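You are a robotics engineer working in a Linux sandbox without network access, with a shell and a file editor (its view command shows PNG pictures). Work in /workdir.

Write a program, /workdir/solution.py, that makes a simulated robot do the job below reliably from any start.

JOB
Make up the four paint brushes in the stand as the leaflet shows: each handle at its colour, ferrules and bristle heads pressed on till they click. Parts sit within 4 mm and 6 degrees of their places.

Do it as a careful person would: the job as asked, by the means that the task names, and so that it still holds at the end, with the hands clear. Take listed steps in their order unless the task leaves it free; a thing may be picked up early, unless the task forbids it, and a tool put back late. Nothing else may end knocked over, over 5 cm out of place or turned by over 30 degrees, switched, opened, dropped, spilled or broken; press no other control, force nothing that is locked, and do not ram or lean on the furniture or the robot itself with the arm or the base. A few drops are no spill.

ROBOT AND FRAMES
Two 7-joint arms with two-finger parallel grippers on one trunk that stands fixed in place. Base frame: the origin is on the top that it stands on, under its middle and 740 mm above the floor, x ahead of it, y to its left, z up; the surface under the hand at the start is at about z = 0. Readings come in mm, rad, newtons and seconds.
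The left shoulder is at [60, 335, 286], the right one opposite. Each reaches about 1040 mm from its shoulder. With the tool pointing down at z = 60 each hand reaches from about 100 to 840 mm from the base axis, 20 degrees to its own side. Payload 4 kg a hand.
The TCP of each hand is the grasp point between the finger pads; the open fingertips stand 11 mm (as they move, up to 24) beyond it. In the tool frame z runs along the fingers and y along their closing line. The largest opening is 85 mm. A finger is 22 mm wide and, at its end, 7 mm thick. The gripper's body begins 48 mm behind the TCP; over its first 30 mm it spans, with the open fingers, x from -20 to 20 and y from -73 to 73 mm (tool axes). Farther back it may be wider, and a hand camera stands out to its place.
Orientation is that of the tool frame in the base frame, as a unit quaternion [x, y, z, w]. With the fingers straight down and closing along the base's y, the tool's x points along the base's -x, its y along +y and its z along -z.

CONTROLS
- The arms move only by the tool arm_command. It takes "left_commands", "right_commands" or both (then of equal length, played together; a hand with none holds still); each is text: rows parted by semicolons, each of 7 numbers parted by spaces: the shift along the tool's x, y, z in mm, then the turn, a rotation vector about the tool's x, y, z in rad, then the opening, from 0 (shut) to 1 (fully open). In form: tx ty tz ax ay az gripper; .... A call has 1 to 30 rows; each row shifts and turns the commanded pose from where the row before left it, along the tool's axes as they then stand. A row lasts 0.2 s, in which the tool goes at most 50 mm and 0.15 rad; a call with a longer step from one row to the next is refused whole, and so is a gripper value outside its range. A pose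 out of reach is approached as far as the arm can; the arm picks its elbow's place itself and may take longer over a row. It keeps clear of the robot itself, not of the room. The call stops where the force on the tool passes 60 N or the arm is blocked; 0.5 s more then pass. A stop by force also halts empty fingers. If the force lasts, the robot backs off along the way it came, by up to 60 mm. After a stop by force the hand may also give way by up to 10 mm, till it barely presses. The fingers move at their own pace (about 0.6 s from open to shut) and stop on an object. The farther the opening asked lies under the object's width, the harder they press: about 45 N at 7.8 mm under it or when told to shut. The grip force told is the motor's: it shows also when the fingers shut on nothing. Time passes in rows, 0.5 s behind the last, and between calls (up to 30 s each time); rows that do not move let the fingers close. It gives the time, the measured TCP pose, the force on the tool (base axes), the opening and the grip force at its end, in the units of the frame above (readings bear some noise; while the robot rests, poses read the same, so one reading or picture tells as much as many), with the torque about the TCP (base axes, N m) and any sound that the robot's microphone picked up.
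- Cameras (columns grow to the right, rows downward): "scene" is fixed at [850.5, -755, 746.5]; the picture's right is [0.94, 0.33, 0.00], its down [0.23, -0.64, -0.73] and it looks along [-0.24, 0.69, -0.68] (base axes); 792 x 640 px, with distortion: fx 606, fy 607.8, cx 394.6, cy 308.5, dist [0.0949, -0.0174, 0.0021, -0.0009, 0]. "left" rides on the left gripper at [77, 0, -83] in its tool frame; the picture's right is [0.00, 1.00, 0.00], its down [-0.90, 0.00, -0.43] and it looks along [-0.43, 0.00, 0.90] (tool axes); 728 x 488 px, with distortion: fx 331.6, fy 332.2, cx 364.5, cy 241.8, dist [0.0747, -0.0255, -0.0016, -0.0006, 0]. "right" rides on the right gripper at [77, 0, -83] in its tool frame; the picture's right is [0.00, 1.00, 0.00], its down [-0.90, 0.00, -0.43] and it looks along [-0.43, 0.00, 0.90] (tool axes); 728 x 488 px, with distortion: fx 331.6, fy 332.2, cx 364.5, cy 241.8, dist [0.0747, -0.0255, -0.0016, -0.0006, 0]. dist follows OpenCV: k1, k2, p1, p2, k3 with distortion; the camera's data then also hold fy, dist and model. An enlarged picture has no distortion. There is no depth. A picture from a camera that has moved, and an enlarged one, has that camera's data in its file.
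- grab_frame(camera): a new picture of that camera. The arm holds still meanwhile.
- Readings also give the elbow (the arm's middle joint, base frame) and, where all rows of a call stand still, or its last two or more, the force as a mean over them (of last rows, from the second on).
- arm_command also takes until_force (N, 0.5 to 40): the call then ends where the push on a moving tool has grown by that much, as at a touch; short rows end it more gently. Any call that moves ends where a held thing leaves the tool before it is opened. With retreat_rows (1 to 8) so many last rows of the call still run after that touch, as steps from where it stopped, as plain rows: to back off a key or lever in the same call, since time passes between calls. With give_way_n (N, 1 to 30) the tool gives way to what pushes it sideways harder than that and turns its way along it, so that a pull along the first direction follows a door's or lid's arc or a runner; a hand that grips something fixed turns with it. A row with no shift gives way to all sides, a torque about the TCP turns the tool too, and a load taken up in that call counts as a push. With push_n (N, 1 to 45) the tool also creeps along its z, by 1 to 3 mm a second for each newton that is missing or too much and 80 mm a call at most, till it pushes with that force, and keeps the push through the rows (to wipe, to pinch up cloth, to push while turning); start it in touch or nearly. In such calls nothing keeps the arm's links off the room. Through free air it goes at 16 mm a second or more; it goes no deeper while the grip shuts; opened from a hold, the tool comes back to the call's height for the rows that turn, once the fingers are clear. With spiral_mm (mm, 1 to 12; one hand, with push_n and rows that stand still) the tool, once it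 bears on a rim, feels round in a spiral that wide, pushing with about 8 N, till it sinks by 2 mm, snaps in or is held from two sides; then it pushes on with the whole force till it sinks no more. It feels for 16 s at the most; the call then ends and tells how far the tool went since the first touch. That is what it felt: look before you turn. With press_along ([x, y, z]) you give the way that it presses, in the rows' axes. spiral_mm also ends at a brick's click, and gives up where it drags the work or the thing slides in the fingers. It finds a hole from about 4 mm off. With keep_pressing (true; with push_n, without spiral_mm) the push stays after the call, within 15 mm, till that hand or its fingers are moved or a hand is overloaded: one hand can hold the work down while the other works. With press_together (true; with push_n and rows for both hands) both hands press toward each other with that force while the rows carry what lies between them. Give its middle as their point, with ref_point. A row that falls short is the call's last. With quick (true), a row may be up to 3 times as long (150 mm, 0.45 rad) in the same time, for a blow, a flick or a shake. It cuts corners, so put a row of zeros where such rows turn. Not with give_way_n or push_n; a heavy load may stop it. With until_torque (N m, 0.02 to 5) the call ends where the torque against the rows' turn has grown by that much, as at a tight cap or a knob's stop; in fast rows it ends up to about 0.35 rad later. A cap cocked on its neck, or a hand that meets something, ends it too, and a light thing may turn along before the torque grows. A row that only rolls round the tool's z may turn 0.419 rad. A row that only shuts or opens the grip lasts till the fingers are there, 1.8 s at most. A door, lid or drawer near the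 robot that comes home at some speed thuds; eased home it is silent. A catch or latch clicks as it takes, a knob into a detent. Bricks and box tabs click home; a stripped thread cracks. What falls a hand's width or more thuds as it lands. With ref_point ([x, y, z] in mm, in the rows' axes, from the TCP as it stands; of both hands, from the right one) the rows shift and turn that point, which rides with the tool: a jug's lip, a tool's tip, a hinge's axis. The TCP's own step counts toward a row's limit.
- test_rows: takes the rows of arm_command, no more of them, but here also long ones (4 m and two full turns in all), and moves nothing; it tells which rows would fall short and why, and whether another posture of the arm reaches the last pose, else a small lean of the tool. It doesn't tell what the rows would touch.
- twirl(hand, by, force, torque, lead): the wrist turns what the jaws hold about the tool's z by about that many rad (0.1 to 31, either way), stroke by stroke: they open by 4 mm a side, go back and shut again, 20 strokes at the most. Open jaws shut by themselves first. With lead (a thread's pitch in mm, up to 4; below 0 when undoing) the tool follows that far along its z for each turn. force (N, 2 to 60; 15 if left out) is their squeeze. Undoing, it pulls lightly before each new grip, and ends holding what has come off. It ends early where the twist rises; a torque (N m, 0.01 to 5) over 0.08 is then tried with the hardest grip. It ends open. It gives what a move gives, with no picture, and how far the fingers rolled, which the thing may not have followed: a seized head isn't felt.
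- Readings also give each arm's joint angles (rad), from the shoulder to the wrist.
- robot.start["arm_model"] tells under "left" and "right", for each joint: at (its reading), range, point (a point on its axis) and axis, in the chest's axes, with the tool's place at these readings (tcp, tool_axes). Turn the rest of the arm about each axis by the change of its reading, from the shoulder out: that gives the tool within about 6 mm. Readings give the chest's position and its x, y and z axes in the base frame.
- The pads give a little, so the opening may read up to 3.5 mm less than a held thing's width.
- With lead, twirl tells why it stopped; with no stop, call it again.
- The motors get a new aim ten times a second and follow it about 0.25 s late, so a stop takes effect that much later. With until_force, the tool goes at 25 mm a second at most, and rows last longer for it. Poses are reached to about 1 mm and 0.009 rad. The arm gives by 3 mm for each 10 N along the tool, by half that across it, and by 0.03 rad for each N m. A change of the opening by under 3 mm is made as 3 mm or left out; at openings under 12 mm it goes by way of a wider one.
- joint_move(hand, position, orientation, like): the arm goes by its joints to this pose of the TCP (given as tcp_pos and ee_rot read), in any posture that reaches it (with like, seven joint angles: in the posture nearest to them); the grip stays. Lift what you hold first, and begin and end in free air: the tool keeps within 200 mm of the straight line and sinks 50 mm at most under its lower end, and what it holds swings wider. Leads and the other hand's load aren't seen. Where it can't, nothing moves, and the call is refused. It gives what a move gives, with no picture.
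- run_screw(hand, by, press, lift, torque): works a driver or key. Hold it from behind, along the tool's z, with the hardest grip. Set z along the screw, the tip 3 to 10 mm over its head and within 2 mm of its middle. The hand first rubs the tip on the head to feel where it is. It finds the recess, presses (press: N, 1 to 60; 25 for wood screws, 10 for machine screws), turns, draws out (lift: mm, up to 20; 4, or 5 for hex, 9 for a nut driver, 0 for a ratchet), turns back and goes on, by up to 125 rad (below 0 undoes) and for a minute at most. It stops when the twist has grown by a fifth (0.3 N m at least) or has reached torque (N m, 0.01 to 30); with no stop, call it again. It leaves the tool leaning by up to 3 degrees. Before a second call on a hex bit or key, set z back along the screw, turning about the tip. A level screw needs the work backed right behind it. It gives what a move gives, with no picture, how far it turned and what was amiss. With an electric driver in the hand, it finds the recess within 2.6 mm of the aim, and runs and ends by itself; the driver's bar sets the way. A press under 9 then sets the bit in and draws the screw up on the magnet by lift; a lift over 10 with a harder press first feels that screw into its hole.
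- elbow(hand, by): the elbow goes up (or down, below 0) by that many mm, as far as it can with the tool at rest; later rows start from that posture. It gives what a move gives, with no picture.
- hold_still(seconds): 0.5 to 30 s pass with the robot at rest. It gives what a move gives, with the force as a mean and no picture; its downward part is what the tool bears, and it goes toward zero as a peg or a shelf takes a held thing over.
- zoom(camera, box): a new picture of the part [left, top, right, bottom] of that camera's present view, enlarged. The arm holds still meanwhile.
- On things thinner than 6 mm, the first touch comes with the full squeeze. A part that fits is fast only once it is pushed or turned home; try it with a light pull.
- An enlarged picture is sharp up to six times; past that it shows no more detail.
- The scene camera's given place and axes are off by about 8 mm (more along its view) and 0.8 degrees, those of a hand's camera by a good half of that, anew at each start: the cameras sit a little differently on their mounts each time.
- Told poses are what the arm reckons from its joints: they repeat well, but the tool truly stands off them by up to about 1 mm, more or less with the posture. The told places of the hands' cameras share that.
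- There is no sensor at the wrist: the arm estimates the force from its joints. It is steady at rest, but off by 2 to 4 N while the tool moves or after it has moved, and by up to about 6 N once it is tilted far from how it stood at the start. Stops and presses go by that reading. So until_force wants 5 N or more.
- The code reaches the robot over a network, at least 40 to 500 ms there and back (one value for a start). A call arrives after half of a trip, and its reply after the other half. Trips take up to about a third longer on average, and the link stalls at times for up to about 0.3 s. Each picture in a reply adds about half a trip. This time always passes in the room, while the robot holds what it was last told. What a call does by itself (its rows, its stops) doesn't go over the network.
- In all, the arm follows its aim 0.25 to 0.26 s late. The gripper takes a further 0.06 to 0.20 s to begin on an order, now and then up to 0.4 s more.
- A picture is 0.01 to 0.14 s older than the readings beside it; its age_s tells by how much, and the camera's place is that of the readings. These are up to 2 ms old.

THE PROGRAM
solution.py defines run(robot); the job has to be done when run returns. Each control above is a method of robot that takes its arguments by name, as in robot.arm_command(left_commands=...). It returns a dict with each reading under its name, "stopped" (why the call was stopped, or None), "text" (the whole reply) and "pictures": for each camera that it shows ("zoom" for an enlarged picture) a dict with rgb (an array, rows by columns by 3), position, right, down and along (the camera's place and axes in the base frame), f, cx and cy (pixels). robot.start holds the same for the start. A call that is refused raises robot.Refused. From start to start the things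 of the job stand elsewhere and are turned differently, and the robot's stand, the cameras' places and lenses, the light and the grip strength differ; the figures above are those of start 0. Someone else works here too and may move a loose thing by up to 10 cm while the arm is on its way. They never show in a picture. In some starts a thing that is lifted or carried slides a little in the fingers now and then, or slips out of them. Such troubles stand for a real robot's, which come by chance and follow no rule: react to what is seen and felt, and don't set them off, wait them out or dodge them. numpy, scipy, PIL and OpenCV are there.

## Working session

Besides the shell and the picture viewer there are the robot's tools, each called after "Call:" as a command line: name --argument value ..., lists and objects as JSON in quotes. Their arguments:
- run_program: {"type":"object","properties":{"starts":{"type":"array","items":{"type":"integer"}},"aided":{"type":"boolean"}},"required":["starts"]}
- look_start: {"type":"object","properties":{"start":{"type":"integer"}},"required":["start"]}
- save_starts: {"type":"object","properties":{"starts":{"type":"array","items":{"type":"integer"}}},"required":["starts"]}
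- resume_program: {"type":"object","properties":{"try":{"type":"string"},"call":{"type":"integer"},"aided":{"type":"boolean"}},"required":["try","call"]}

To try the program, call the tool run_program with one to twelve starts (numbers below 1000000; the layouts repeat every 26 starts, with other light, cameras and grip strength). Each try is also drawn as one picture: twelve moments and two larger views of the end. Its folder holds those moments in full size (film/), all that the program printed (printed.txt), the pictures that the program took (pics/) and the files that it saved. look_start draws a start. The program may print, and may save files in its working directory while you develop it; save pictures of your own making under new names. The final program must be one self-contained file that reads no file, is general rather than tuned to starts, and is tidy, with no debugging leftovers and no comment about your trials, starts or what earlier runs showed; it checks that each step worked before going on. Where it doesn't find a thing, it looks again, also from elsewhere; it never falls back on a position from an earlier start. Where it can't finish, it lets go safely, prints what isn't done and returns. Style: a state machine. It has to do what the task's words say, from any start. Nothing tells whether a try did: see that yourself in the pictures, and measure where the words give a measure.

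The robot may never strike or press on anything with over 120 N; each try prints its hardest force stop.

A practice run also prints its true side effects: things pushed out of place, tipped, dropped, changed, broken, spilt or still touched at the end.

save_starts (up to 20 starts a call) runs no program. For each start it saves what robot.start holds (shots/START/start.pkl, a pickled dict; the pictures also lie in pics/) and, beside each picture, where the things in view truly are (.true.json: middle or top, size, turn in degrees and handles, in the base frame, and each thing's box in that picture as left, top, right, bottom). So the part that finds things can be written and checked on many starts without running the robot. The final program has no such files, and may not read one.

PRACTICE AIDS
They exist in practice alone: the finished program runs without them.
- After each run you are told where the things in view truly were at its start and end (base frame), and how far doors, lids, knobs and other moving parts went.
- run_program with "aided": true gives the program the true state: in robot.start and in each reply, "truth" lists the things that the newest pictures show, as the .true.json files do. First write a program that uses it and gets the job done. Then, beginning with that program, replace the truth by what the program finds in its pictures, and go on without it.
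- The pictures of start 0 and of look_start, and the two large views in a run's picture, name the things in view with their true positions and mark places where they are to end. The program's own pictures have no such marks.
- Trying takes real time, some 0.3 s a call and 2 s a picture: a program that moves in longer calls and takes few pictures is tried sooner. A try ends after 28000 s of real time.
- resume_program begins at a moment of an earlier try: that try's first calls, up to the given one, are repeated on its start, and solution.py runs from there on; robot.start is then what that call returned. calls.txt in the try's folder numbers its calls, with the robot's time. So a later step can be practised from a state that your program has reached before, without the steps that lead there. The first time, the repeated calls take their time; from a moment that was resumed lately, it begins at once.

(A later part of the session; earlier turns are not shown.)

```bash
cd /workdir && cat src/g_machine*
```

```text
# ---------------------------------------------------------------- the state machine

class State(Enum):
    FIND_STAND = auto()
    UNFOLD = auto()
    CALIBRATE = auto()
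    SURVEY = auto()
    CHOOSE = auto()
    SKIP = auto()
    APPROACH = auto()
    PICK = auto()
    CARRY = auto()
    HAND_OVER = auto()
    SET_DOWN = auto()
    ALIGN = auto()
    INSERT = auto()
    PRESS = auto()
    LET_GO = auto()
    VERIFY = auto()
    REGRIP = auto()
    FINAL_CHECK = auto()
    RECOVER = auto()
    GIVE_UP = auto()
    STOP = auto()
    DONE = auto()


MOST_TROUBLES, MOST_SURVEYS, MOST_REGRIPS, MOST_STEPS = 25, 5, 2, 400
LOOKOUTS = ((400, 430, 400), (450, 220, 430), (560, 260, 400))
CALIBRATION_VIEWS = ((0, 260, 0), (-80, 330, 0), (0, 220, 25), (80, 330, 0), (140, 280, 0), (-140, 280, 0))
# For each round of a search: (front, along) of the spot on the board, the camera's range and its yaw.
SURVEY_VIEWS = (((70, 215, 470, 0),),
                ((110, 110, 330, 0), (90, 350, 330, 0)),
                ((120, 120, 380, 70), (20, 420, 380, -40)),
                ((-30, 130, 420, -70), (170, 330, 300, 40)))


class Job:
    """Each state is the method of that name, which returns the next state."""

    def __init__(self, robot):
        self.robot = robot
        self.bench = Bench(robot)
        self.planner = Planner(self.bench)
        self.part = self.arm = self.grasp = None
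        self.steps = self.troubles = self.surveys = self.misses = 0
        self.given_up = False

    def run(self):
        state = State.FIND_STAND
        while state is not State.DONE:
            self.steps += 1
            if self.steps > MOST_STEPS or self.troubles > MOST_TROUBLES:
                state = State.GIVE_UP
            dev_state(self, state)  #DEV
            try:
                state = getattr(self, state.name.lower())()
            except (Trouble, self.robot.Refused) as trouble:
                print(f"{state.name}: {trouble}")
                self.troubles += 1
                if isinstance(trouble, Bump):
                    self.troubles += MOST_TROUBLES // 3
                    self.planner.berth = WIDE_BERTH
                state = State.RECOVER

    # Getting about

    def travel(self, arm, goal):
        if (distance(arm.tool, goal) < (12, 6)).all():
            return arm.settle(goal)
        tools, joints = self.planner.route(arm, goal), arm.chain.posture(goal)[1]
        arm.parked = False
        for stretch in np.array_split(tools, 1 + int(abs(joints[6] - arm.joints[6]) / 1.5)):
            arm.move(*stretch, pace=32.0 if arm.load else 45.0)
            arm.raise_elbow()
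        if (distance(arm.tool, goal) > (8, 3)).any() and not arm.take_posture(goal, joints):
            raise Trouble(f"the {arm.name} arm fell short")

    def park(self, arm, keep_clear=Boxes.of()):
        if not arm.parked or arm.boxes().gap(keep_clear, ELBOW_ROOM) < ELBOW_ROOM:
            goal = self.planner.parking(arm, keep_clear)
            if goal is None:
                raise NoWay(f"no room for the {arm.name} arm")
            self.travel(arm, goal)
            arm.parked = True

    def park_both(self):
        for arm in sorted(self.bench.arms, key=lambda arm: arm.side * arm.tool[1, 3]):
            self.park(arm)

    def reach(self, arm, goal):
        """Travel, with the other arm out of the way."""
        self.park(self.bench.other(arm), swept(arm, goal))
        self.travel(arm, goal)

    def visit(self, arm, *view):
        """Bring a hand's camera to a viewpoint, if it can get there."""
        tool = self.planner.viewpoint(arm, *view)
        if tool is None:
            return False
        arm.set_jaws(FULL_OPENING)
        try:
            self.reach(arm, tool)
        except NoWay:
            return False
        arm.settle(tool, 1.5)
        return True

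    # Finding things

    def find_stand(self):
        bench = self.bench
        for lookout in (None, *LOOKOUTS):
            for arm in bench.arms if lookout else ():
                self.travel(arm, frame(-Z, Y, np.multiply(lookout, (1, arm.side, 1))))
            for camera in bench.cameras:
                if found := sight_stand(bench.look(camera)):
                    bench.board = bench.stand = levelled(found.pose)
                    return State.UNFOLD
        raise Trouble("the stand does not show")

    def unfold(self):
        """Bring the arms into the elbow-up posture that the plans count on."""
        for arm in self.bench.arms:
            arm.raise_elbow()
            aloft = shift(z=max(0, 420 - arm.tool[2, 3])) @ arm.tool
            if abs(arm.joints[0]) > np.pi / 2 and (posture := arm.chain.posture(aloft)):
                arm.move(aloft)
                arm.take_posture(aloft, posture[1])
        return State.CALIBRATE

    def calibrate(self):
        """See the stand from several sides, to learn its place and how the cameras truly sit."""
        bench, sightings = self.bench, []
        for arm in bench.arms:
            for yaw, range_, tilt in CALIBRATION_VIEWS:
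                there = self.visit(arm, STAND_TOP * Z, range_, yaw, (tilt, tilt + 10, tilt - 10))
                if there and (sighting := bench.sighting(arm.camera, 20)):
                    sightings.append(sighting)
            if sum(camera is arm.camera for camera, _, _ in sightings) < 2:
                raise Trouble(f"the stand does not show from the {arm.name} hand")
        bench.calibrate_hands(sightings)
        self.park_both()
        bench.calibrate_scene()
        return State.SURVEY

    def survey(self):
        """Look over the board for the missing parts, from other places each time."""
        bench, views = self.bench, []
        spots = SURVEY_VIEWS[self.surveys % len(SURVEY_VIEWS)]
        if self.surveys:
            self.park_both()
            bench.locate_leaflet()
        self.surveys += 1
        for arm, (front, along, range_, yaw) in itertools.product(bench.arms, spots):
            target = np.array([front, along * arm.side, BOARD_TOP])
            if self.visit(arm, target, range_, yaw * arm.side, (0, 8, 16, 24, 32, -8, -16)):
                views.append(bench.look(arm.camera, bench.patch(*target[:2], 0.39 * range_, 0.54 * range_), 0.7))
        self.park_both()
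        views += [bench.look(bench.scene, bench.patch(65, along, 185, 170), 0.7) for along in (280, 0, -280)]
        bench.refresh([view for view in views if view])
        return State.CHOOSE

    def choose(self):
        """Take the easiest part of the leaflet's present step, or move aside one that is in its way."""
        bench = self.bench
        loose, due = bench.loose_parts(), bench.due_parts()
        if not due:
            return State.FINAL_CHECK
        found = [part for part in loose if part.pose is not None]
        if self.surveys < 2 and any(part.pose is None and not part.skipped for part in loose):
            return State.SURVEY
        due = [part for part in due if part in found]
        near = [part for part in found if any(part is not mate and part.boxes().gap(mate.boxes()) < 30 for mate in due)]
        for parts, direct in ((due, True), (due, False), (near, False)):
            grasps = [grasp for part in parts if (grasp := self.planner.grasp(part, direct))]
            if grasps:
                on_stand = [grasp for grasp in grasps if grasp.part.middle[2] > STAND_TOP]
                self.grasp = min(on_stand or grasps, key=lambda grasp: grasp.cost + len(grasp.part.failures))
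                self.part, self.arm = self.grasp.part, self.grasp.arm
                return State.APPROACH
        return State.SURVEY if self.surveys < MOST_SURVEYS else State.SKIP

    def skip(self):
        """Leave out the parts that cannot be found or reached, and what goes onto them."""
        due = self.bench.due_parts()
        for part in self.bench.parts:
            part.skipped |= part in due or bool(part.carrier and part.carrier.skipped)
        self.surveys = 0
        return State.CHOOSE

    # Picking up

    def approach(self):
        """Go to the part and look again, since it may have been moved."""
        bench, part, arm = self.bench, self.part, self.arm
        expected = part.pose
        self.reach(arm, self.grasp.tool(self.grasp.standoff + 25))
        arm.set_jaws(self.grasp.opening)
        if not bench.track(part, bench.views(part.boxes().grown(14), arm)):
            bench.look_round(arm)
        elif (distance(expected, part.pose) < (12, 12)).all():
            if grasp := self.planner.grasp(part, self.grasp.direct, like=self.grasp):
                self.grasp = grasp
                return State.PICK
            part.failures += (self.grasp,)
        return State.CHOOSE

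    def pick(self):
        part, arm, grasp = self.part, self.arm, self.grasp
        arm.set_jaws(grasp.opening)
        arm.way_out = grasp.tool(grasp.standoff + 25)
        arm.settle(grasp.tool(grasp.standoff - 4))
        left = arm.feel(grasp.tool(), 8)
        if left > 4:
            raise Trouble(f"the {arm.name} hand met something {left:.0f} mm short of the {part.name}")
        if left > 1:
            arm.settle(arm.tool @ shift(z=-1.5))
        arm.take(part, grasp.hold.width)
        arm.way_out = self.planner.lifted(arm)
        arm.back_out()
        self.misses = 0
        return State.CARRY

    def carry(self):
        """Decide where the held part goes next."""
        part, arm = self.part, self.arm
        if part not in self.bench.due_parts() or self.misses > 5:
            return State.HAND_OVER if dangles(part, hold_of(arm)) and self.misses < 9 else State.SET_DOWN
        return State.ALIGN if self.planner.seating(arm, part, inv(arm.grip)) else State.HAND_OVER

    def sees_load(self, views):
        """Measure the grip; a load that twice does not show is all but out of the fingers, and gets laid down."""
        if not (shown := self.bench.measure_grip(self.arm, views)):
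            print(f"The {self.part.name} does not show where the {self.arm.name} hand took it.")
            self.misses += 3
        return shown

    def hand_over(self):
        """Pass the part to the other hand: from a hold by its sides to one from its top end, or back."""
        bench, part, giver = self.bench, self.part, self.arm
        taker = bench.other(giver)
        meeting = self.planner.meeting(giver, part, hold_of(giver))
        if not meeting:
            return State.SET_DOWN
        _, place, hold = meeting
        taker.set_jaws(hold.width + 14)
        try:
            self.reach(giver, giver.carrying(place))
            self.travel(taker, place @ hold.tool @ shift(z=-standoff(part, hold) - 15))
        except NoWay:
            return State.SET_DOWN
        if not self.sees_load(bench.hand_views(part.boxes().grown(14), taker)):
            return State.CARRY
        holds = [(cost + distance(hold.tool, option.tool)[1] / 10, option)
                 for cost, option in self.planner.takeovers(taker, part, hold_of(giver))
                 if (distance(place @ hold.tool, part.pose @ option.tool) < (15, 14)).all()]
        best = cheapest(holds, lambda option: self.planner.effort(taker, part.pose @ option.tool))
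        if not best:
            self.misses += 1
            return State.CARRY
        hold = best[1]
        goal = part.pose @ hold.tool
        taker.way_out = goal @ shift(z=-standoff(part, hold) - 15)
        taker.settle(goal @ shift(z=4 - standoff(part, hold)))
        if (left := taker.feel(goal, 7)) > 3:
            raise Trouble(f"the {taker.name} hand met something {left:.0f} mm short of the {part.name}")
        taker.take(part, hold.width)
        taker.way_out, giver.way_out = None, giver.tool @ shift(z=-standoff(part, hold_of(giver)) - 25)
        self.arm, self.misses = taker, 0
        giver.release(giver.opening + 12)
        giver.back_out()
        return State.CARRY

    def set_down(self):
        """Lay the held part on a free spot of the board."""
        part, arm = self.part, self.arm
        place = self.planner.set_down_pose(arm, part, hold_of(arm))
        if place is None:
            raise Trouble(f"no room to lay the {part.name} down")
        self.reach(arm, arm.carrying(shift(z=50) @ place))
        arm.way_out = arm.tool
        arm.feel(arm.carrying(shift(z=-4) @ place), 6)
        arm.way_out = arm.tool @ shift(z=-standoff(part, hold_of(arm)) - 25)
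        arm.release(arm.opening + 12)
        arm.back_out()
        part.failures += (self.grasp,)
        self.bench.look_round(arm)
        return State.CHOOSE

    # Seating

    def align(self):
        """Hold the part over its place, and measure both it and what it goes onto."""
        bench, part, arm = self.bench, self.part, self.arm
        _, roll = self.planner.seating(arm, part, inv(arm.grip))
        arm.grip = arm.grip @ roll
        hover = self.planner.hover(part)
        self.reach(arm, arm.carrying(ABOVE_HOVER @ hover))
        arm.way_out = arm.tool
        if arm.feel(arm.carrying(hover), 8) < 4:
            arm.settle(arm.carrying(hover))
        views = bench.views(bench.joint_region(part), arm, 2 + (self.misses > 0))
        shown = self.sees_load(views)
        bench.measure_carrier(part, views)
        if not shown or (distance(part.pose, self.planner.hover(part)) > (6, 4)).any():
            self.misses += 0.5
            arm.way_out = shift(z=max(0, (hover - part.pose)[2, 3])) @ arm.way_out
            arm.back_out()
            return State.CARRY
        return State.INSERT

    def insert(self):
        """Lower the part until it touches; if that is early, look whether it is on the rim or past it."""
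        bench, part, arm = self.bench, self.part, self.arm
        seat, depth = bench.seat_of(part), part.kind.depth
        arm.clicked = False
        arm.way_out = arm.carrying(seat @ shift(z=depth + 14))
        arm.move(arm.way_out)
        arm.settle(arm.carrying(seat @ shift(z=depth + 6)), 0.5)
        arm.feel(arm.carrying(seat @ shift(z=-9)), 8, pace=4.0)
        dev_log("insert", bench.seat_gap(part), arm.force)  #DEV
        if bench.seat_gap(part) > part.kind.entered and self.misses >= 2:
            arm.push(10, spiral_mm=4)
            dev_log("spiral", bench.seat_gap(part), arm.force)  #DEV
        if bench.seat_gap(part) > part.kind.entered and not arm.clicked:
            views = bench.views(bench.joint_region(part), arm, 3)
            shown = bench.measure_grip(arm, views)
            bench.measure_carrier(part, views)
            if not shown or bench.seat_gap(part) > depth - 3.5:
                raise Trouble(f"the {part.name} came down on the rim")
        if bench.seat_gap(part) < -6 and not arm.clicked:
            raise Trouble(f"the {part.name} met nothing at its place")
        return State.PRESS

    def press(self):
        """A ferrule or a head has to click; a handle only has to reach the bottom of its socket."""
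        part, arm = self.part, self.arm
        if part.carrier:
            arm.press_home(floor=part.level + 4)
        elif self.bench.seat_gap(part) > part.kind.entered:
            for force in (15, 25, 6):
                arm.push(force)
            if self.bench.seat_gap(part) > part.kind.entered:
                raise Trouble(f"the {part.name} stuck in its socket")
        return State.LET_GO

    def let_go(self):
        """Stand the brush straight and open the hand."""
        part, arm = self.part, self.arm
        place = self.bench.place_of(part)
        part.seated, part.home = True, arm.clicked or not part.carrier
        arm.move(arm.carrying(shift(z=(part.pose - place)[2, 3]) @ place))
        dev_log("let go", arm.force, arm.tool[:3, 3])  #DEV
        arm.way_out = arm.tool @ shift(z=-standoff(part, hold_of(arm)) - 25)
        arm.release(arm.opening + 16)
        arm.back_out()
        return State.VERIFY

    def verify(self):
        bench, part = self.bench, self.part
        if not bench.measure_seated(part, bench.views(part.boxes().grown(14), self.arm)):
            self.park_both()
            if not bench.measure_seated(part, bench.views(part.boxes().grown(14), count=3)):
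                bench.forget(part)
                raise Trouble(f"the {part.name} is not at its place")
        self.surveys, self.arm.wary = 0, False
        return State.CHOOSE if part.home or part.regrips >= MOST_REGRIPS else State.REGRIP

    def regrip(self):
        """Take hold of a part on its brush again, to press it home or to stand the brush straight."""
        part = self.part
        part.regrips += 1
        grasp = self.planner.grasp(part, False)
        if not grasp:
            raise Trouble(f"no room to take hold of the {part.name} again")
        self.arm = arm = grasp.arm
        arm.set_jaws(grasp.opening)
        self.reach(arm, grasp.tool(grasp.standoff + 25))
        arm.way_out = arm.tool
        arm.settle(grasp.tool(grasp.standoff - 4))
        arm.feel(grasp.tool(), 8)
        arm.take(part, grasp.hold.width)
        arm.clicked = part.home
        return State.PRESS

    def final_check(self):
        """With the hands clear, see that each brush stands whole and straight."""
        bench = self.bench
        self.park_both()
        for self.part in bench.parts:
            part = self.part
            if part.kind is HEAD and part.seated:
                views = bench.views((part.boxes() + part.carrier.boxes()).grown(12), count=3)
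                if not bench.measure_seated(part, views):
                    bench.forget(part)
                    return State.SURVEY
                if (distance(part.pose, bench.place_of(part)) > (2.4, 4)).any() and part.regrips < MOST_REGRIPS:
                    return State.REGRIP
        self.report()
        return State.DONE

    def report(self):
        undone = [part.name for part in self.bench.parts if not part.home]
        print("Not home: " + ", ".join(undone) if undone else "All four brushes are made up.")

    # When things go wrong

    def recover(self):
        """Get the hands back into free air, and go on from what they still hold."""
        bench = self.bench
        self.misses += 1
        readings = self.robot.hold_still(seconds=0.5)
        for arm in sorted(bench.arms, key=lambda arm: arm.load is not None):
            arm.read(readings)
            if arm is self.arm and arm.opening < 4:
                arm.load = None
                bench.forget(self.part)
            if arm.asked == 0 and (not arm.load or arm.load.seated):
                arm.release(arm.opening + 12)
            arm.back_out()
        if not bench.calibrated:
            return State.FIND_STAND
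        if self.arm and self.arm.load:
            return State.CARRY
        if self.grasp:
            self.grasp.part.failures += (self.grasp,)
            bench.look_round(self.arm)
            if self.part.pose is None and self.part in bench.due_parts():
                self.park_both()
                bench.look_in_place(self.part)
                if self.part.seated:
                    return State.REGRIP
        return State.CHOOSE

    def give_up(self):
        """Leave the rest undone, lay down what is held and clear the hands; if that fails too, stop."""
        self.steps = self.troubles = 0
        if self.given_up or not self.bench.calibrated:
            return State.STOP
        self.given_up = True
        for part in self.bench.parts:
            part.skipped, part.regrips = True, MOST_REGRIPS
        return State.RECOVER

    def stop(self):
        """Lower what is still held onto whatever is under it, and take the hand off it."""
        for arm in self.bench.arms:
            if arm.load:
                with suppress(Trouble, self.robot.Refused):
                    arm.feel(shift(z=-arm.tool[2, 3]) @ arm.tool, 6)
                    arm.release(arm.opening + 12)
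                    arm.move(arm.tool @ shift(z=-80), pace=20.0)
        self.report()
        return State.DONE


def run(robot):
    Job(robot).run()
```

```bash
cd /workdir && sed -n 560,580p runs/035_start1021/calls.txt | cut -c1-400; ls runs/035_start1021; grep -n "" runs/035_start1021/trace.txt | sed -n 560,580p | cut -c1-300
```

```text
560 1001.5 s zoom
561 1001.6 s zoom
562 1031.9 s arm_command
563 1035.1 s arm_command
564 1038.3 s arm_command
565 1039.4 s arm_command
566 1039.5 s zoom
567 1039.6 s zoom
568 1041.2 s arm_command
569 1042.9 s arm_command
570 1044.1 s arm_command
571 1045.2 s hold_still
572 1046.3 s arm_command
573 1047.9 s arm_command
574 1047.9 s zoom
575 1048.0 s zoom
576 1054.3 s arm_command
577 1057.9 s arm_command
578 1059.0 s arm_command
579 1059.1 s zoom
580 1059.2 s zoom
calls.txt
film
film.png
fits
log.txt
pics
printed.txt
solution.py
trace.txt
560:720 l [548.4  18.9  58.8] z [-0.11, -0.11, -0.99] F [-0.4  0.3 -1.9] w 40.4 q [0.57, 0.92, 0.18, 1.26, -0.33, 1.04, -1.06]
561:721 l [545.8  16.4  36.2] z [-0.11, -0.11, -0.99] F [ 0.6  0.9 -1.2] w 40.4 q [0.58, 0.95, 0.17, 1.28, -0.34, 1.0, -1.05]
562:722 l [546.5  16.   36.9] z [-0.11, -0.11, -0.99] F [-0.1  0.5 -1.5] w 24.4 q [0.58, 0.94, 0.17, 1.28, -0.34, 1.0, -1.06]
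563:723 l [546.8  16.3  71.8] z [-0.11, -0.11, -0.99] F [-0.6  0.8 -2.5] w 24.4 q [0.58, 0.9, 0.18, 1.26, -0.33, 1.07, -1.08]
564:724 l [547.4  16.5  86.4] z [-0.11, -0.11, -0.99] F [-1.9  0.  -3.4] w 24.4 q [0.58, 0.88, 0.18, 1.25, -0.32, 1.1, -1.08]
565:725 l [546.4  16.2  36.9] z [-0.11, -0.11, -0.99] F [-1.1  0.4 -0.3] w 24.4 q [0.58, 0.94, 0.17, 1.28, -0.34, 1.0, -1.06]
566:726 l [546.3  16.2  36.7] z [-0.11, -0.11, -0.99] F [-1.2  0.6 -0.8] w 36.4 q [0.58, 0.95, 0.17, 1.28, -0.34, 1.0, -1.06]
567:727 l [552.5  21.6  87.3] z [-0.11, -0.11, -0.99] F [-1.3  0.8 -3.1] w 36.4 q [0.57, 0.88, 0.18, 1.24, -0.32, 1.11, -1.08]
568:730 l [435.1 281.6 386. ] z [0.06, -0.32, -0.94] F [-0.2 -0.4 -1.5] w 36.4 q [0.23, 0.1, 0.43, 1.56, -0.38, 1.5, -1.51]
569:731 r [478.6 -90.  298.4] z [-0.19, 0.31, -0.93] F [-0.4  0.2  0.1] w 36.4 q [0.43, 0.48, 0.23, 1.34, -0.46, 1.48, -1.57]
570:732 r [570.9 -28.4  64.2] z [-0.5, 0.5, -0.7] F [-0.1  0.1  1.7] w 36.4 q [0.2, 1.25, -0.04, 0.78, -0.61, 1.6, -0.87]
571:733 r [571.  -28.3  64.1] z [-0.5, 0.5, -0.7] F [0.  0.5 1.5] w 83.5 q [0.2, 1.25, -0.04, 0.78, -0.61, 1.6, -0.87]
572:736 r [557.9 -13.7  43.8] z [-0.5, 0.5, -0.7] F [ 2.8 -0.3  0.3] w 83.5 q [0.22, 1.25, -0.04, 0.84, -0.62, 1.53, -0.85]
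573:737 r [550.8  -7.6  33.5] z [-0.49, 0.51, -0.71] F [0.6 1.1 0.6] w 83.5 q [0.23, 1.24, -0.05, 0.9, -0.62, 1.47, -0.83]
574:738 r [551.9  -8.9  35.2] z [-0.49, 0.51, -0.71] F [ 1.9 -0.4  2.6] w 0.0 q [0.23, 1.24, -0.05, 0.89, -0.62, 1.48, -0.84]
575:739 l [435.2 281.4 386. ] z [0.06, -0.32, -0.94] F [-0.4 -0.5 -1.6] w 36.4 q [0.23, 0.1, 0.43, 1.56, -0.38, 1.5, -1.51]
576:740 r [551.8  -8.7  35.3] z [-0.49, 0.51, -0.71] F [ 1.7 -0.2  2.6] w 0.0 q [0.23, 1.24, -0.05, 0.89, -0.62, 1.48, -0.84]
577:741 r [551.8  -7.8  34.4] z [-0.49, 0.51, -0.71] F [ 1.4 -0.2  1.9] w 12.0 q [0.23, 1.25, -0.05, 0.89, -0.62, 1.48, -0.84]
578:742 r [571.2 -28.4  62.7] z [-0.5, 0.5, -0.71] F [1.7 0.5 0.3] w 12.0 q [0.2, 1.25, -0.04, 0.77, -0.61, 1.6, -0.88]
579:745 r [ 291.3 -214.2  386.2] z [0.18, 0.28, -0.94] F [ 0.4  0.9 -0.7] w 12.0 q [0.39, -0.34, 0.14, 1.92, -0.19, 1.31, -2.36]
580:746 l [553.6  34.3  79.5] z [-0.14, 0.07, -0.99] F [-1.4 -0.2 -0.5] w 36.4 q [0.54, 0.96, 0.02, 1.09, -0.03, 1.26, -0.04]
```

```bash
cd /workdir && cat src/d_arm* && cat dev/hooks.py
```

```text
# ---------------------------------------------------------------- the arms

class Trouble(Exception):
    """A step did not work; the state machine makes things safe and tries again."""


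class NoWay(Trouble):
    """An arm cannot get to a pose; it has not moved."""


class Bump(Trouble):
    """An arm was stopped where the way should have been free."""


class Chain:
    """The kinematics of one arm."""

    SWIVELS = np.radians(np.arange(-50, 51, 10))

    def __init__(self, model, chest):
        self.points, self.axes = [], []
        undo = chest
        for point, axis, angle in zip(model["point"], model["axis"], model["at"]):
            axis = unit(np.array(axis))
            self.points.append(moved(undo, point))
            self.axes.append(undo[:3, :3] @ axis)
            undo = undo @ self.about(np.array(point), axis, -angle)
        self.zero = undo @ pose(np.array(model["tool_axes"]).T, model["tcp"])
        self.signs = np.sign([axis[1] + axis[2] for axis in self.axes])
        self.limits = np.array(model["range"])
        self.shoulder = np.r_[self.points[0][:2], self.points[1][2]]
        self.upper, self.fore, self.hand = np.diff([self.points[k][2] for k in (1, 3, 5)] + [self.zero[2, 3]])

    @staticmethod
    def about(point, axis, angle):
        spin = rotation(axis * angle)
        return pose(spin, point - spin @ point)

    def forward(self, joints):
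        """The tool's pose and the elbow's place."""
        total = np.eye(4)
        for k in range(7):
            if k == 3:
                elbow = moved(total, self.points[3])
            total = total @ self.about(self.points[k], self.axes[k], joints[k])
        return total @ self.zero, elbow

    def links(self, tool, elbow):
        """Boxes round the upper arm and the forearm."""
        wrist = moved(tool, -self.hand * Z)
        boxes = Boxes.of()
        for a, b in ((self.shoulder + 0.3 * (elbow - self.shoulder), elbow), (elbow, wrist)):
            boxes += Boxes.of((-46, 46, -46, 46, -40, norm(b - a) + 40)).at(frame(b - a, cross(b - a, Z + 0.01), a))
        return boxes

    def posture(self, tool):
        """(cost, joints) of the easiest elbow-up posture that gives this pose, or None."""
        to_wrist = moved(tool, -self.hand * Z) - self.shoulder
        cosine = (to_wrist @ to_wrist - self.upper ** 2 - self.fore ** 2) / (2 * self.upper * self.fore)
        if not np.cos(self.limits[3, 1] - 0.06) < cosine < np.cos(0.3):
            return None
        bend, line = np.arccos(cosine), unit(to_wrist)
        up = unit(Z - line * line[2])
        out = np.outer(np.cos(self.SWIVELS), up) + np.outer(np.sin(self.SWIVELS), cross(line, up))
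        raised = np.arctan2(self.fore * np.sin(bend), self.upper + self.fore * cosine)
        z, y = line * np.cos(raised) + out * np.sin(raised), cross(out, line)
        upper = np.stack([cross(y, z), y, z], axis=2)
        wrist = (upper @ rotation(bend * Y)).transpose(0, 2, 1) @ tool[:3, :3] @ self.zero[:3, :3].T
        ahead, back = self.euler(upper, 1), self.euler(upper, -1)
        shoulder = np.where(np.abs(ahead[:, 2:]) < np.pi / 2, ahead, back)
        joints = np.column_stack([shoulder, np.full(len(out), bend), self.euler(wrist, 1)]) * self.signs
        room = np.delete(np.minimum(joints - self.limits[:, 0], self.limits[:, 1] - joints), 3, axis=1).min(1)
        cost = (np.abs(self.SWIVELS) + 3 * np.maximum(0, 0.4 - room) + 3 * np.maximum(0, 0.5 - joints[:, 5])
                + 3 * max(0, 0.6 - bend, bend - 2.3) + np.maximum(0, np.abs(joints[:, 4]) - 1.5)
                + 0.1 * np.abs(joints[:, 6]))
        cost[(room < 0.08) | (joints[:, 5] < 0.2) | (np.abs(joints[:, 4]) > 2.3)] = np.inf
        best = cost.argmin()
        return (cost[best], joints[best]) if np.isfinite(cost[best]) else None

    @staticmethod
    def unflipped(joints):
        """The same posture, with the shoulder's angles on their usual side."""
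        if abs(joints[2]) < np.pi / 2:
            return joints
        return joints * (1, -1, 1, 1, 1, 1, 1) - np.pi * np.sign(joints) * (1, 0, 1, 0, 0, 0, 0)

    @staticmethod
    def euler(turns, branch):
        """Angles about z, y and z again."""
        return np.column_stack([np.arctan2(branch * turns[:, 1, 2], branch * turns[:, 0, 2]),
                                branch * np.arccos(np.clip(turns[:, 2, 2], -1, 1)),
                                np.arctan2(branch * turns[:, 2, 1], -branch * turns[:, 2, 0])])


FULL_OPENING, LONGEST_SLIDE = 85.0, 37.0


def tip_reach(opening):
    """How far the fingertips stand beyond the TCP."""
    return np.sqrt(57.5 ** 2 - (opening / 2 - 5.5) ** 2) - 33


@lru_cache(maxsize=None)
def finger_boxes(opening):
    tip, pad = tip_reach(opening), opening / 2
    pieces = ((11, 7, 38, 0), (9, 13, 40, 6), (15, 31, 64, 36))
    return Boxes.of(*[(-half, half, side * pad, side * (pad + thick), tip - rear, tip - front)
                      for side in (-1, 1) for half, thick, rear, front in pieces])


HAND_BODY = Boxes.of((-20, 20, -73, 73, -92, -44), (-38, 38, -42, 42, -140, -72), (-43, 43, -43, 43, -350, -140),
                     (-58, -35, -17, 17, -130, -78), (66, 104, -14, 14, -120, -74), (35, 76, -46, 46, -168, -118))


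def hand_boxes(opening):
    return finger_boxes(round(opening)) + HAND_BODY


def squared(shape, grip):
    """A part's pose in the tool frame once the pads have centred it and turned it square to them."""
    middle = moved(grip, shape.height / 2 * Z)
    closing = max((*grip[:3, :3].T, *-grip[:3, :3].T), key=lambda axis: axis[1])
    return shift(*middle * (1, 0, 1)) @ turn_onto(closing, Y) @ shift(*-middle) @ grip


class Arm:
    """One arm with its gripper: its readings and its plain moves.

    grip is the load's pose in the tool frame; way_out leads back to free air from a tight spot.
    It is wary after it has bumped into something.
    """

    def __init__(self, robot, name):
        start = robot.start
        self.robot, self.name = robot, name
        self.side = 1 if name == "left" else -1
        self.chain = Chain(start["arm_model"][name], pose(np.array(start["chest axes"]).T, start["chest position"]))
        self.load = self.grip = self.way_out = None
        self.parked = self.clicked = self.wary = False
        self.read(start)
        self.asked = FULL_OPENING
        self.camera = Camera(robot, name, self)

    def read(self, reply):
        """Take over the readings of a reply; the load rides along."""
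        get = lambda key: reply[f"{self.name}_{key}"]
        self.tool = pose(Rotation.from_quat(get("ee_rot")).as_matrix(), get("tcp_pos"))
        self.joints, self.elbow = np.array(get("joint angles")), np.array(get("elbow"))
        self.force, self.opening = np.array(get("contact_force")), get("width")
        self.clicked |= any(sound in reply["text"].partition("heard:")[2] for sound in ("snap", "click"))
        if self.load:
            self.load.pose = self.tool @ self.grip
        dev_reply(self, reply)  #DEV
        return reply

    def boxes(self):
        return hand_boxes(self.opening).at(self.tool) + self.chain.links(self.tool, self.elbow)

    def loaded_hand(self):
        """The hand and what it holds, in the tool frame."""
        return hand_boxes(self.opening) + (self.load.shape.body.at(self.grip) if self.load else Boxes.of())

    def own_blockers(self):
        """The pieces of the hand that its own camera has in front of it."""
        return (finger_boxes(int(self.opening + 1.5)) + Boxes.of((-20, 20, -73, 73, -92, -44))).at(self.tool)

    def send(self, steps, **options):
        """Play rows, in as many calls as they need; returns the last reply."""
        for first in range(0, len(steps), 30):
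            rows = (" ".join(f"{value:.5f}" for value in (*step, self.asked / FULL_OPENING))
                    for step in steps[first:first + 30])
            reply = self.read(self.robot.arm_command(**{f"{self.name}_commands": ";".join(rows)}, **options))
            if reply["stopped"]:
                break
        if self.load and "left the tool" in str(reply["stopped"]):
            self.read(self.robot.hold_still(seconds=1))
        if self.load and self.opening < 4:
            raise Trouble(f"the {self.load.name} slipped out of the {self.name} hand")
        return reply

    def steps_along(self, poses, pace):
        """Rows from the present pose through the given ones, easing in and out."""
        poses = [self.tool, *poses]
        legs = [to_step(inv(a) @ b) for a, b in zip(poses, poses[1:])]
        marks = np.cumsum([0] + [max(norm(leg[:3]) / pace, norm(leg[3:]) / 0.14, 1e-6) for leg in legs])
        count = int(np.ceil(marks[-1] + 1.2)) if marks[-1] > 0.2 else 1
        speeds = np.ones(count)
        speeds[0], speeds[-1] = 0.5, 0.3
        places = np.interp(np.cumsum(speeds) / speeds.sum() * marks[-1], marks, np.arange(len(poses)))
        legs_at = np.minimum(places.astype(int), len(legs) - 1)
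        way = [self.tool] + [poses[k] @ from_step(legs[k] * (place - k)) for k, place in zip(legs_at, places)]
        return [to_step(inv(a) @ b) for a, b in zip(way, way[1:])]

    def move(self, *poses, pace=45.0):
        """Go through free air by way of these poses; if wary, slowly and no farther than to a touch."""
        options = {"until_force": 18} if self.wary else {}
        reply = self.send(self.steps_along(poses, pace) + [np.zeros(6)], **options)
        if reply["stopped"]:
            self.wary = True
            raise Bump(f"the {self.name} arm was stopped: {reply['stopped']}")

    def raise_elbow(self):
        """The elbow sinks aside as the wrist turns; bring it back up to where the plans have it."""
        posture = self.chain.posture(self.tool)
        sunk = self.chain.forward(posture[1])[1][2] - self.elbow[2] if posture else 0
        if sunk > 12:
            before = self.tool, self.elbow  #DEV
            self.read(self.robot.elbow(hand=self.name, by=float(sunk)))
            dev_log("   elbow", sunk, self.elbow - before[1], distance(before[0], self.tool))  #DEV

    def settle(self, goal, tolerance=0.8):
        """Go to a nearby pose and trim what is left over."""
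        for _ in range(3):
            left = to_step(inv(self.tool) @ goal)
            if norm(left[:3]) < tolerance and norm(left[3:]) < tolerance / 80:
                return
            self.move(goal, pace=25.0)
        if norm(self.tool[:3, 3] - goal[:3, 3]) > 3:
            raise Trouble(f"the {self.name} hand did not get to its place")

    def feel(self, goal, force, pace=5.0):
        """Go straight toward a pose until something is touched; returns the distance left."""
        self.send(self.steps_along([goal], pace), until_force=force)
        return norm(goal[:3, 3] - self.tool[:3, 3])

    @property
    def down(self):
        return -self.tool[2, :3]

    def push(self, force, step=np.zeros(6), **options):
        self.send([step / 3] * 3 + [np.zeros(6)] * 4, push_n=force, press_along=self.down.tolist(), **options)

    def press_home(self, floor):
        """Press down by stages until it clicks or the fingertips sink to the floor's height, and ease off again.

        The arm bends aside under the push, which is made up for.
        """
        def may_press():
            return not self.clicked and moved(self.tool, tip_reach(self.opening) * Z)[2] > floor

        start, down, trim, bend = self.tool, self.down, np.zeros(6), np.zeros(6)
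        for force in (16, 26, 36, 45, 45):
            if may_press():
                self.push(force, -bend * force - trim)
                trim, off = -bend * force, to_step(inv(start) @ self.tool)
                off[:3] -= down * (off[:3] @ down)
                bend = (off - trim) / force
                dev_log("press", force, self.force, self.clicked, (self.tool - start)[:3, 3], np.degrees(off[3:]))  #DEV
        for _ in range(6):
            if may_press() and 30 < self.force[2] < 52:
                self.move(shift(z=-2) @ self.tool)
                dev_log("harder", self.force, self.clicked)  #DEV
        if self.force[2] > 10:
            self.push(6, -trim)
            dev_log("eased", self.force, (self.tool - start)[:3, 3])  #DEV

    def set_jaws(self, opening):
        opening = float(np.clip(opening, 0, FULL_OPENING))
        if opening != self.asked or abs(opening - self.opening) > 3:
            self.asked = opening
            self.send([np.zeros(6)])

    def take(self, part, width):
        self.set_jaws(0)
        if not -4 < self.opening - width < 2.5:
            raise Trouble(f"the {self.name} hand shut to {self.opening:.0f} mm on the {part.name}, not {width:.0f}")
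        self.load, self.grip = part, squared(part.shape, inv(self.tool) @ part.pose)

    def carrying(self, place):
        """The tool's pose that puts the load at this one."""
        return place @ inv(self.grip)

    def back_out(self):
        goal, self.way_out = self.way_out, None
        if goal is not None:
            self.move(goal, pace=20.0)

    def release(self, opening):
        self.load = None
        self.set_jaws(opening)

    def take_posture(self, goal, joints):
        """Go to a pose in the given posture, if the arm finds a way of its own."""
        try:
            self.read(self.robot.joint_move(hand=self.name, position=goal[:3, 3].tolist(), like=joints.tolist(),
                                            orientation=Rotation.from_matrix(goal[:3, :3]).as_quat().tolist()))
        except self.robot.Refused:
            return False
        return True



# ---- development hooks
import time, pickle, builtins, os, resource
cv2.setNumThreads(1)
np.set_printoptions(precision=1, suppress=True, linewidth=200)
class DEV: log=None; truth={}; n=0; t0=time.time(); clock=0; job=None; calls=0; pics=0
def dev_log(*a):
    if DEV.log is None: DEV.log=open('log.txt','w')
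    builtins.print(*[('%.2f'%x if isinstance(x,float) else x) for x in a], file=DEV.log, flush=True)
def print(*a):
    dev_log('!!!', *a); builtins.print(*a)
def dev_state(job, state):
    DEV.job=job
    dev_log('==', state.name, job.part and job.part.name, job.arm and job.arm.name, 'real %d cpu %d clock %d call %d rss %d'%(time.time()-DEV.t0, time.process_time(), DEV.clock, DEV.calls, resource.getrusage(0).ru_maxrss/1024))
def dev_reply(arm, r):
    DEV.clock=r.get('clock',0); DEV.calls+=r is not arm.robot.start
    extra=[l[:170] for l in r['text'].split('\n') if l and not l.startswith(('left_','right_','chest','clock')) and 'joints allow' not in l and 'as much as was asked' not in l and not l.startswith('stops so far')]
    with open('trace.txt','a') as f: builtins.print(DEV.calls,arm.name[0],arm.tool[:3,3],'z',np.round(arm.tool[:3,2],2).tolist(),'F',arm.force,'w',arm.opening,'q',np.round(arm.joints,2).tolist(),file=f)
    if extra and r is not arm.robot.start: dev_log('   >', arm.name[0], *extra)
def dev_picture(camera, r):
    DEV.calls+=1; DEV.pics+=1
    th=r.get('truth') or []
    for t in th: DEV.truth[t['name']]=[u for u in th if u['name']==t['name']]
def dev_draw(view,shape,T,crop=300):
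    im=view.rgb[...,::-1].copy()
    e=visible_edges(shape,T,view)[0]
    a=view.project(moved(T,e['middle']-e['half']*.5))[0];b=view.project(moved(T,e['middle']+e['half']*.5))[0]
    for p,q in zip(a,b): cv2.line(im,tuple((p*16).round().astype(int)),tuple((q*16).round().astype(int)),(0,255,0),1,cv2.LINE_AA,4)
    return cv2.resize(im,(im.shape[1]*480//im.shape[0],480),interpolation=cv2.INTER_AREA)
def dev_fit(tag, part, f, views):
    DEV.n+=1; err=''
    name=part.name if part else 'brush stand'
    c=moved(f.pose,Z*(f.shape.height/2 if part else 40))
    ts=[t for k,v in DEV.truth.items() for t in v if all(w in k for w in name.split()[-2:])]
    B=DEV.job.bench.board
    if ts:
        t=min(ts,key=lambda t:norm(c-t['centre']));err='err %s tilt %.1f/%s'%((c-t['centre'])@B[:3,:3],np.degrees(np.arccos(np.clip(f.pose[2,2],-1,1))),t.get('tilt'))
    dev_log('   fit %d'%DEV.n, tag, name, 'merit %.2f share %.2f firm %.2f col %.2f seen %d'%(f.merit,f.share,f.firmness,f.colour,f.seen), 'at',moved(inv(B),c), err, 'g%.1f'%part.grooves if part and part.kind is FERRULE else '')
    os.makedirs('fits',exist_ok=True)
    if tag!='found' and views:
        cv2.imwrite('fits/%03d_%s.jpg'%(DEV.n,tag),np.hstack([dev_draw(v,f.shape,f.pose) for v in views[:3]]))
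    pickle.dump(dict(tag=tag,name=name,pose=f.pose,guess=part and part.pose,B=B,stand=DEV.job.bench.stand,truth=ts,
        arms={a.name:(a.tool,a.joints,a.opening,a.grip,a.load and a.load.name) for a in DEV.job.bench.arms},
        parts=[(p.name,p.pose,p.seated) for p in DEV.job.bench.parts],
        views=[dict(n=v.serial,f=v.f,c=v.centre,pose=v.pose,bl=(v.blockers.middles,v.blockers.axes,v.blockers.halves),tint=v.tint,doubt=v.doubt) for v in views]),open('fits/%03d.pkl'%DEV.n,'wb'))
DROPS=0
if DROPS:
    _move=Arm.move;_rng=np.random.default_rng(int(time.time()*1e3)%100000+os.getpid());_dropped=set()
    def move(self,*poses,pace=45.0):
        if self.load and pace==32.0 and self.load.name not in _dropped and _rng.random()<DROPS:
            _dropped.add(self.load.name);steps=self.steps_along(poses,pace);k=_rng.integers(len(steps))
            self.send(steps[:k+1]);dev_log('!!! test drop',self.load.name,moved(inv(DEV.job.bench.board),self.load.middle))
            load,self.load=self.load,None;self.set_jaws(self.opening+5);self.set_jaws(0);self.load=load
            return self.send([np.zeros(6)])
        return _move(self,*poses,pace=pace)
    Arm.move=move
FAULTS=0
if FAULTS:
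    _insert=Job.insert;_seen={}
    def insert(self):
        k=_seen[self.part.name]=_seen.get(self.part.name,0)+1;n=list(_seen).index(self.part.name)
        if n==0 and k==1: dev_log('!!! test handback');self.misses=6;return State.CARRY
        if n==3: dev_log('!!! test giveup');self.troubles=99;return State.CARRY
        return _insert(self)
    Job.insert=insert
FAULTS2=0
if FAULTS2:
    _insert=Job.insert;_press=Job.press;_seen={};_skipped=set();_r=np.random.default_rng(os.getpid())
    def insert(self):
        k=_seen[self.part.name]=_seen.get(self.part.name,0)+1;n=list(_seen).index(self.part.name)
        if n in (1,5,10) and k<=3:
            e=_r.choice((-1,1))*(7 if n==1 else 3.2);dev_log('!!! test offset',e);b=self.bench;n0=[0]
            def seat_of(p): n0[0]+=1;return Bench.seat_of(b,p)@shift(0,e*(n0[0]==1),0)
            b.seat_of=seat_of
        return _insert(self)
    def press(self):
        n=list(_seen).index(self.part.name)
        if n in (6,9,12) and n not in _skipped: _skipped.add(n);dev_log('!!! test nopress',self.arm.clicked);return State.LET_GO
        return _press(self)
    Job.insert=insert;Job.press=press
NEAR=0
if NEAR:
    _carry=Job.carry;_tried=set();_q=np.random.default_rng(os.getpid())
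    def carry(self):
        p,a,b=self.part,self.arm,self.bench
        if p.name not in _tried and not _tried.add(p.name) and _q.random()<NEAR*(1.6 if p.kind is HANDLE else 1):
            for _ in range(60):
                R=inv(b.board)@p.pose;R[:3,3]=0;ax=R[:3,2] if abs(R[2,2])<.7 else R[:3,0]
                T=b.board@shift(_q.choice((-1,1,1))*_q.uniform(38,62),_q.uniform(-130,130),_q.uniform(60,110))@turn(Z,_q.choice((-90,90))+_q.normal()*8-np.degrees(np.arctan2(ax[1],ax[0])))@R@shift(z=-p.shape.height/2)
                if self.planner.effort(a,a.carrying(T))<2 and a.loaded_hand().at(a.carrying(T)).gap(b.obstacles(p))>8:
                    try: self.reach(a,a.carrying(T))
                    except NoWay: continue
                    dev_log('!!! test drop',p.name,moved(inv(b.board),p.middle))
                    a.load=None;a.set_jaws(a.opening+6);a.set_jaws(a.opening+1);a.move(shift(z=40)@a.tool);a.set_jaws(0);a.load=p;a.send([np.zeros(6)])
        return _carry(self)
    Job.carry=carry
SLIDES=0
if SLIDES:
    _take=Arm.take;_s=np.random.default_rng(os.getpid());_slid=set()
    def take(self,part,width):
        if part.name in _slid or part.seated or not is_top_hold(inv(part.pose)@self.tool) or _s.random()>SLIDES: return _take(self,part,width)
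        _slid.add(part.name);over=part.kind.length-moved(inv(part.pose)@self.tool,tip_reach(width)*Z)[2]
        s=over-_s.uniform(6,max(7,over*.5));T=self.tool
        self.settle(shift(*part.pose[:3,2]*s)@T);self.set_jaws(0)
        dev_log('!!! test slide',part.name,s,self.opening)
        self.load,self.grip=part,squared(part.shape,inv(T)@part.pose)
    Arm.take=take
FAULTS3=0
if FAULTS3:
    _approach=Job.approach;_align=Job.align;_sd=Job.set_down
    def approach(self):
        for a in self.bench.arms: a.wary=True
        return _approach(self)
    def align(self):
        if sum(p.seated for p in self.bench.parts)==5: dev_log('!!! test giveup');self.troubles=99;return State.CARRY
        return _align(self)
    def set_down(self):
        if self.given_up: dev_log('!!! test giveup again');self.troubles=99;return State.CARRY
        return _sd(self)
    Job.approach=approach;Job.align=align;Job.set_down=set_down
SWINGS=0
if SWINGS:
    _take=Arm.take;_s=np.random.default_rng(os.getpid());_slid=set()
    def take(self,part,width):
        if part.name in _slid or part.seated or not is_top_hold(inv(part.pose)@self.tool) or DEV.job.bench.other(self).load or _s.random()>SWINGS: return _take(self,part,width)
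        _slid.add(part.name);T=self.tool;b=DEV.job.bench
        for k in range(20):
            a=_s.choice((-1,1))*_s.uniform(40,60);L=part.kind.length
            G=part.pose@shift(np.sign(a)*(part.width/2-9),0,L-10)@turn(Y,a)@pose((inv(part.pose)@T)[:3,:3])@shift(z=-tip_reach(width))
            if DEV.job.planner.effort(self,T,G)<3 and hand_boxes(30).at(G).gap(b.obstacles(part))>5: break
        else: return _take(self,part,width)
        self.move(shift(z=35)@T);self.settle(G,2);self.set_jaws(0)
        dev_log('!!! test swing',part.name,a,self.opening)
        self.move(shift(z=70)@G);self.move(shift(z=110)@T)
        self.load,self.grip=part,squared(part.shape,inv(T)@part.pose)
    Arm.take=take
```

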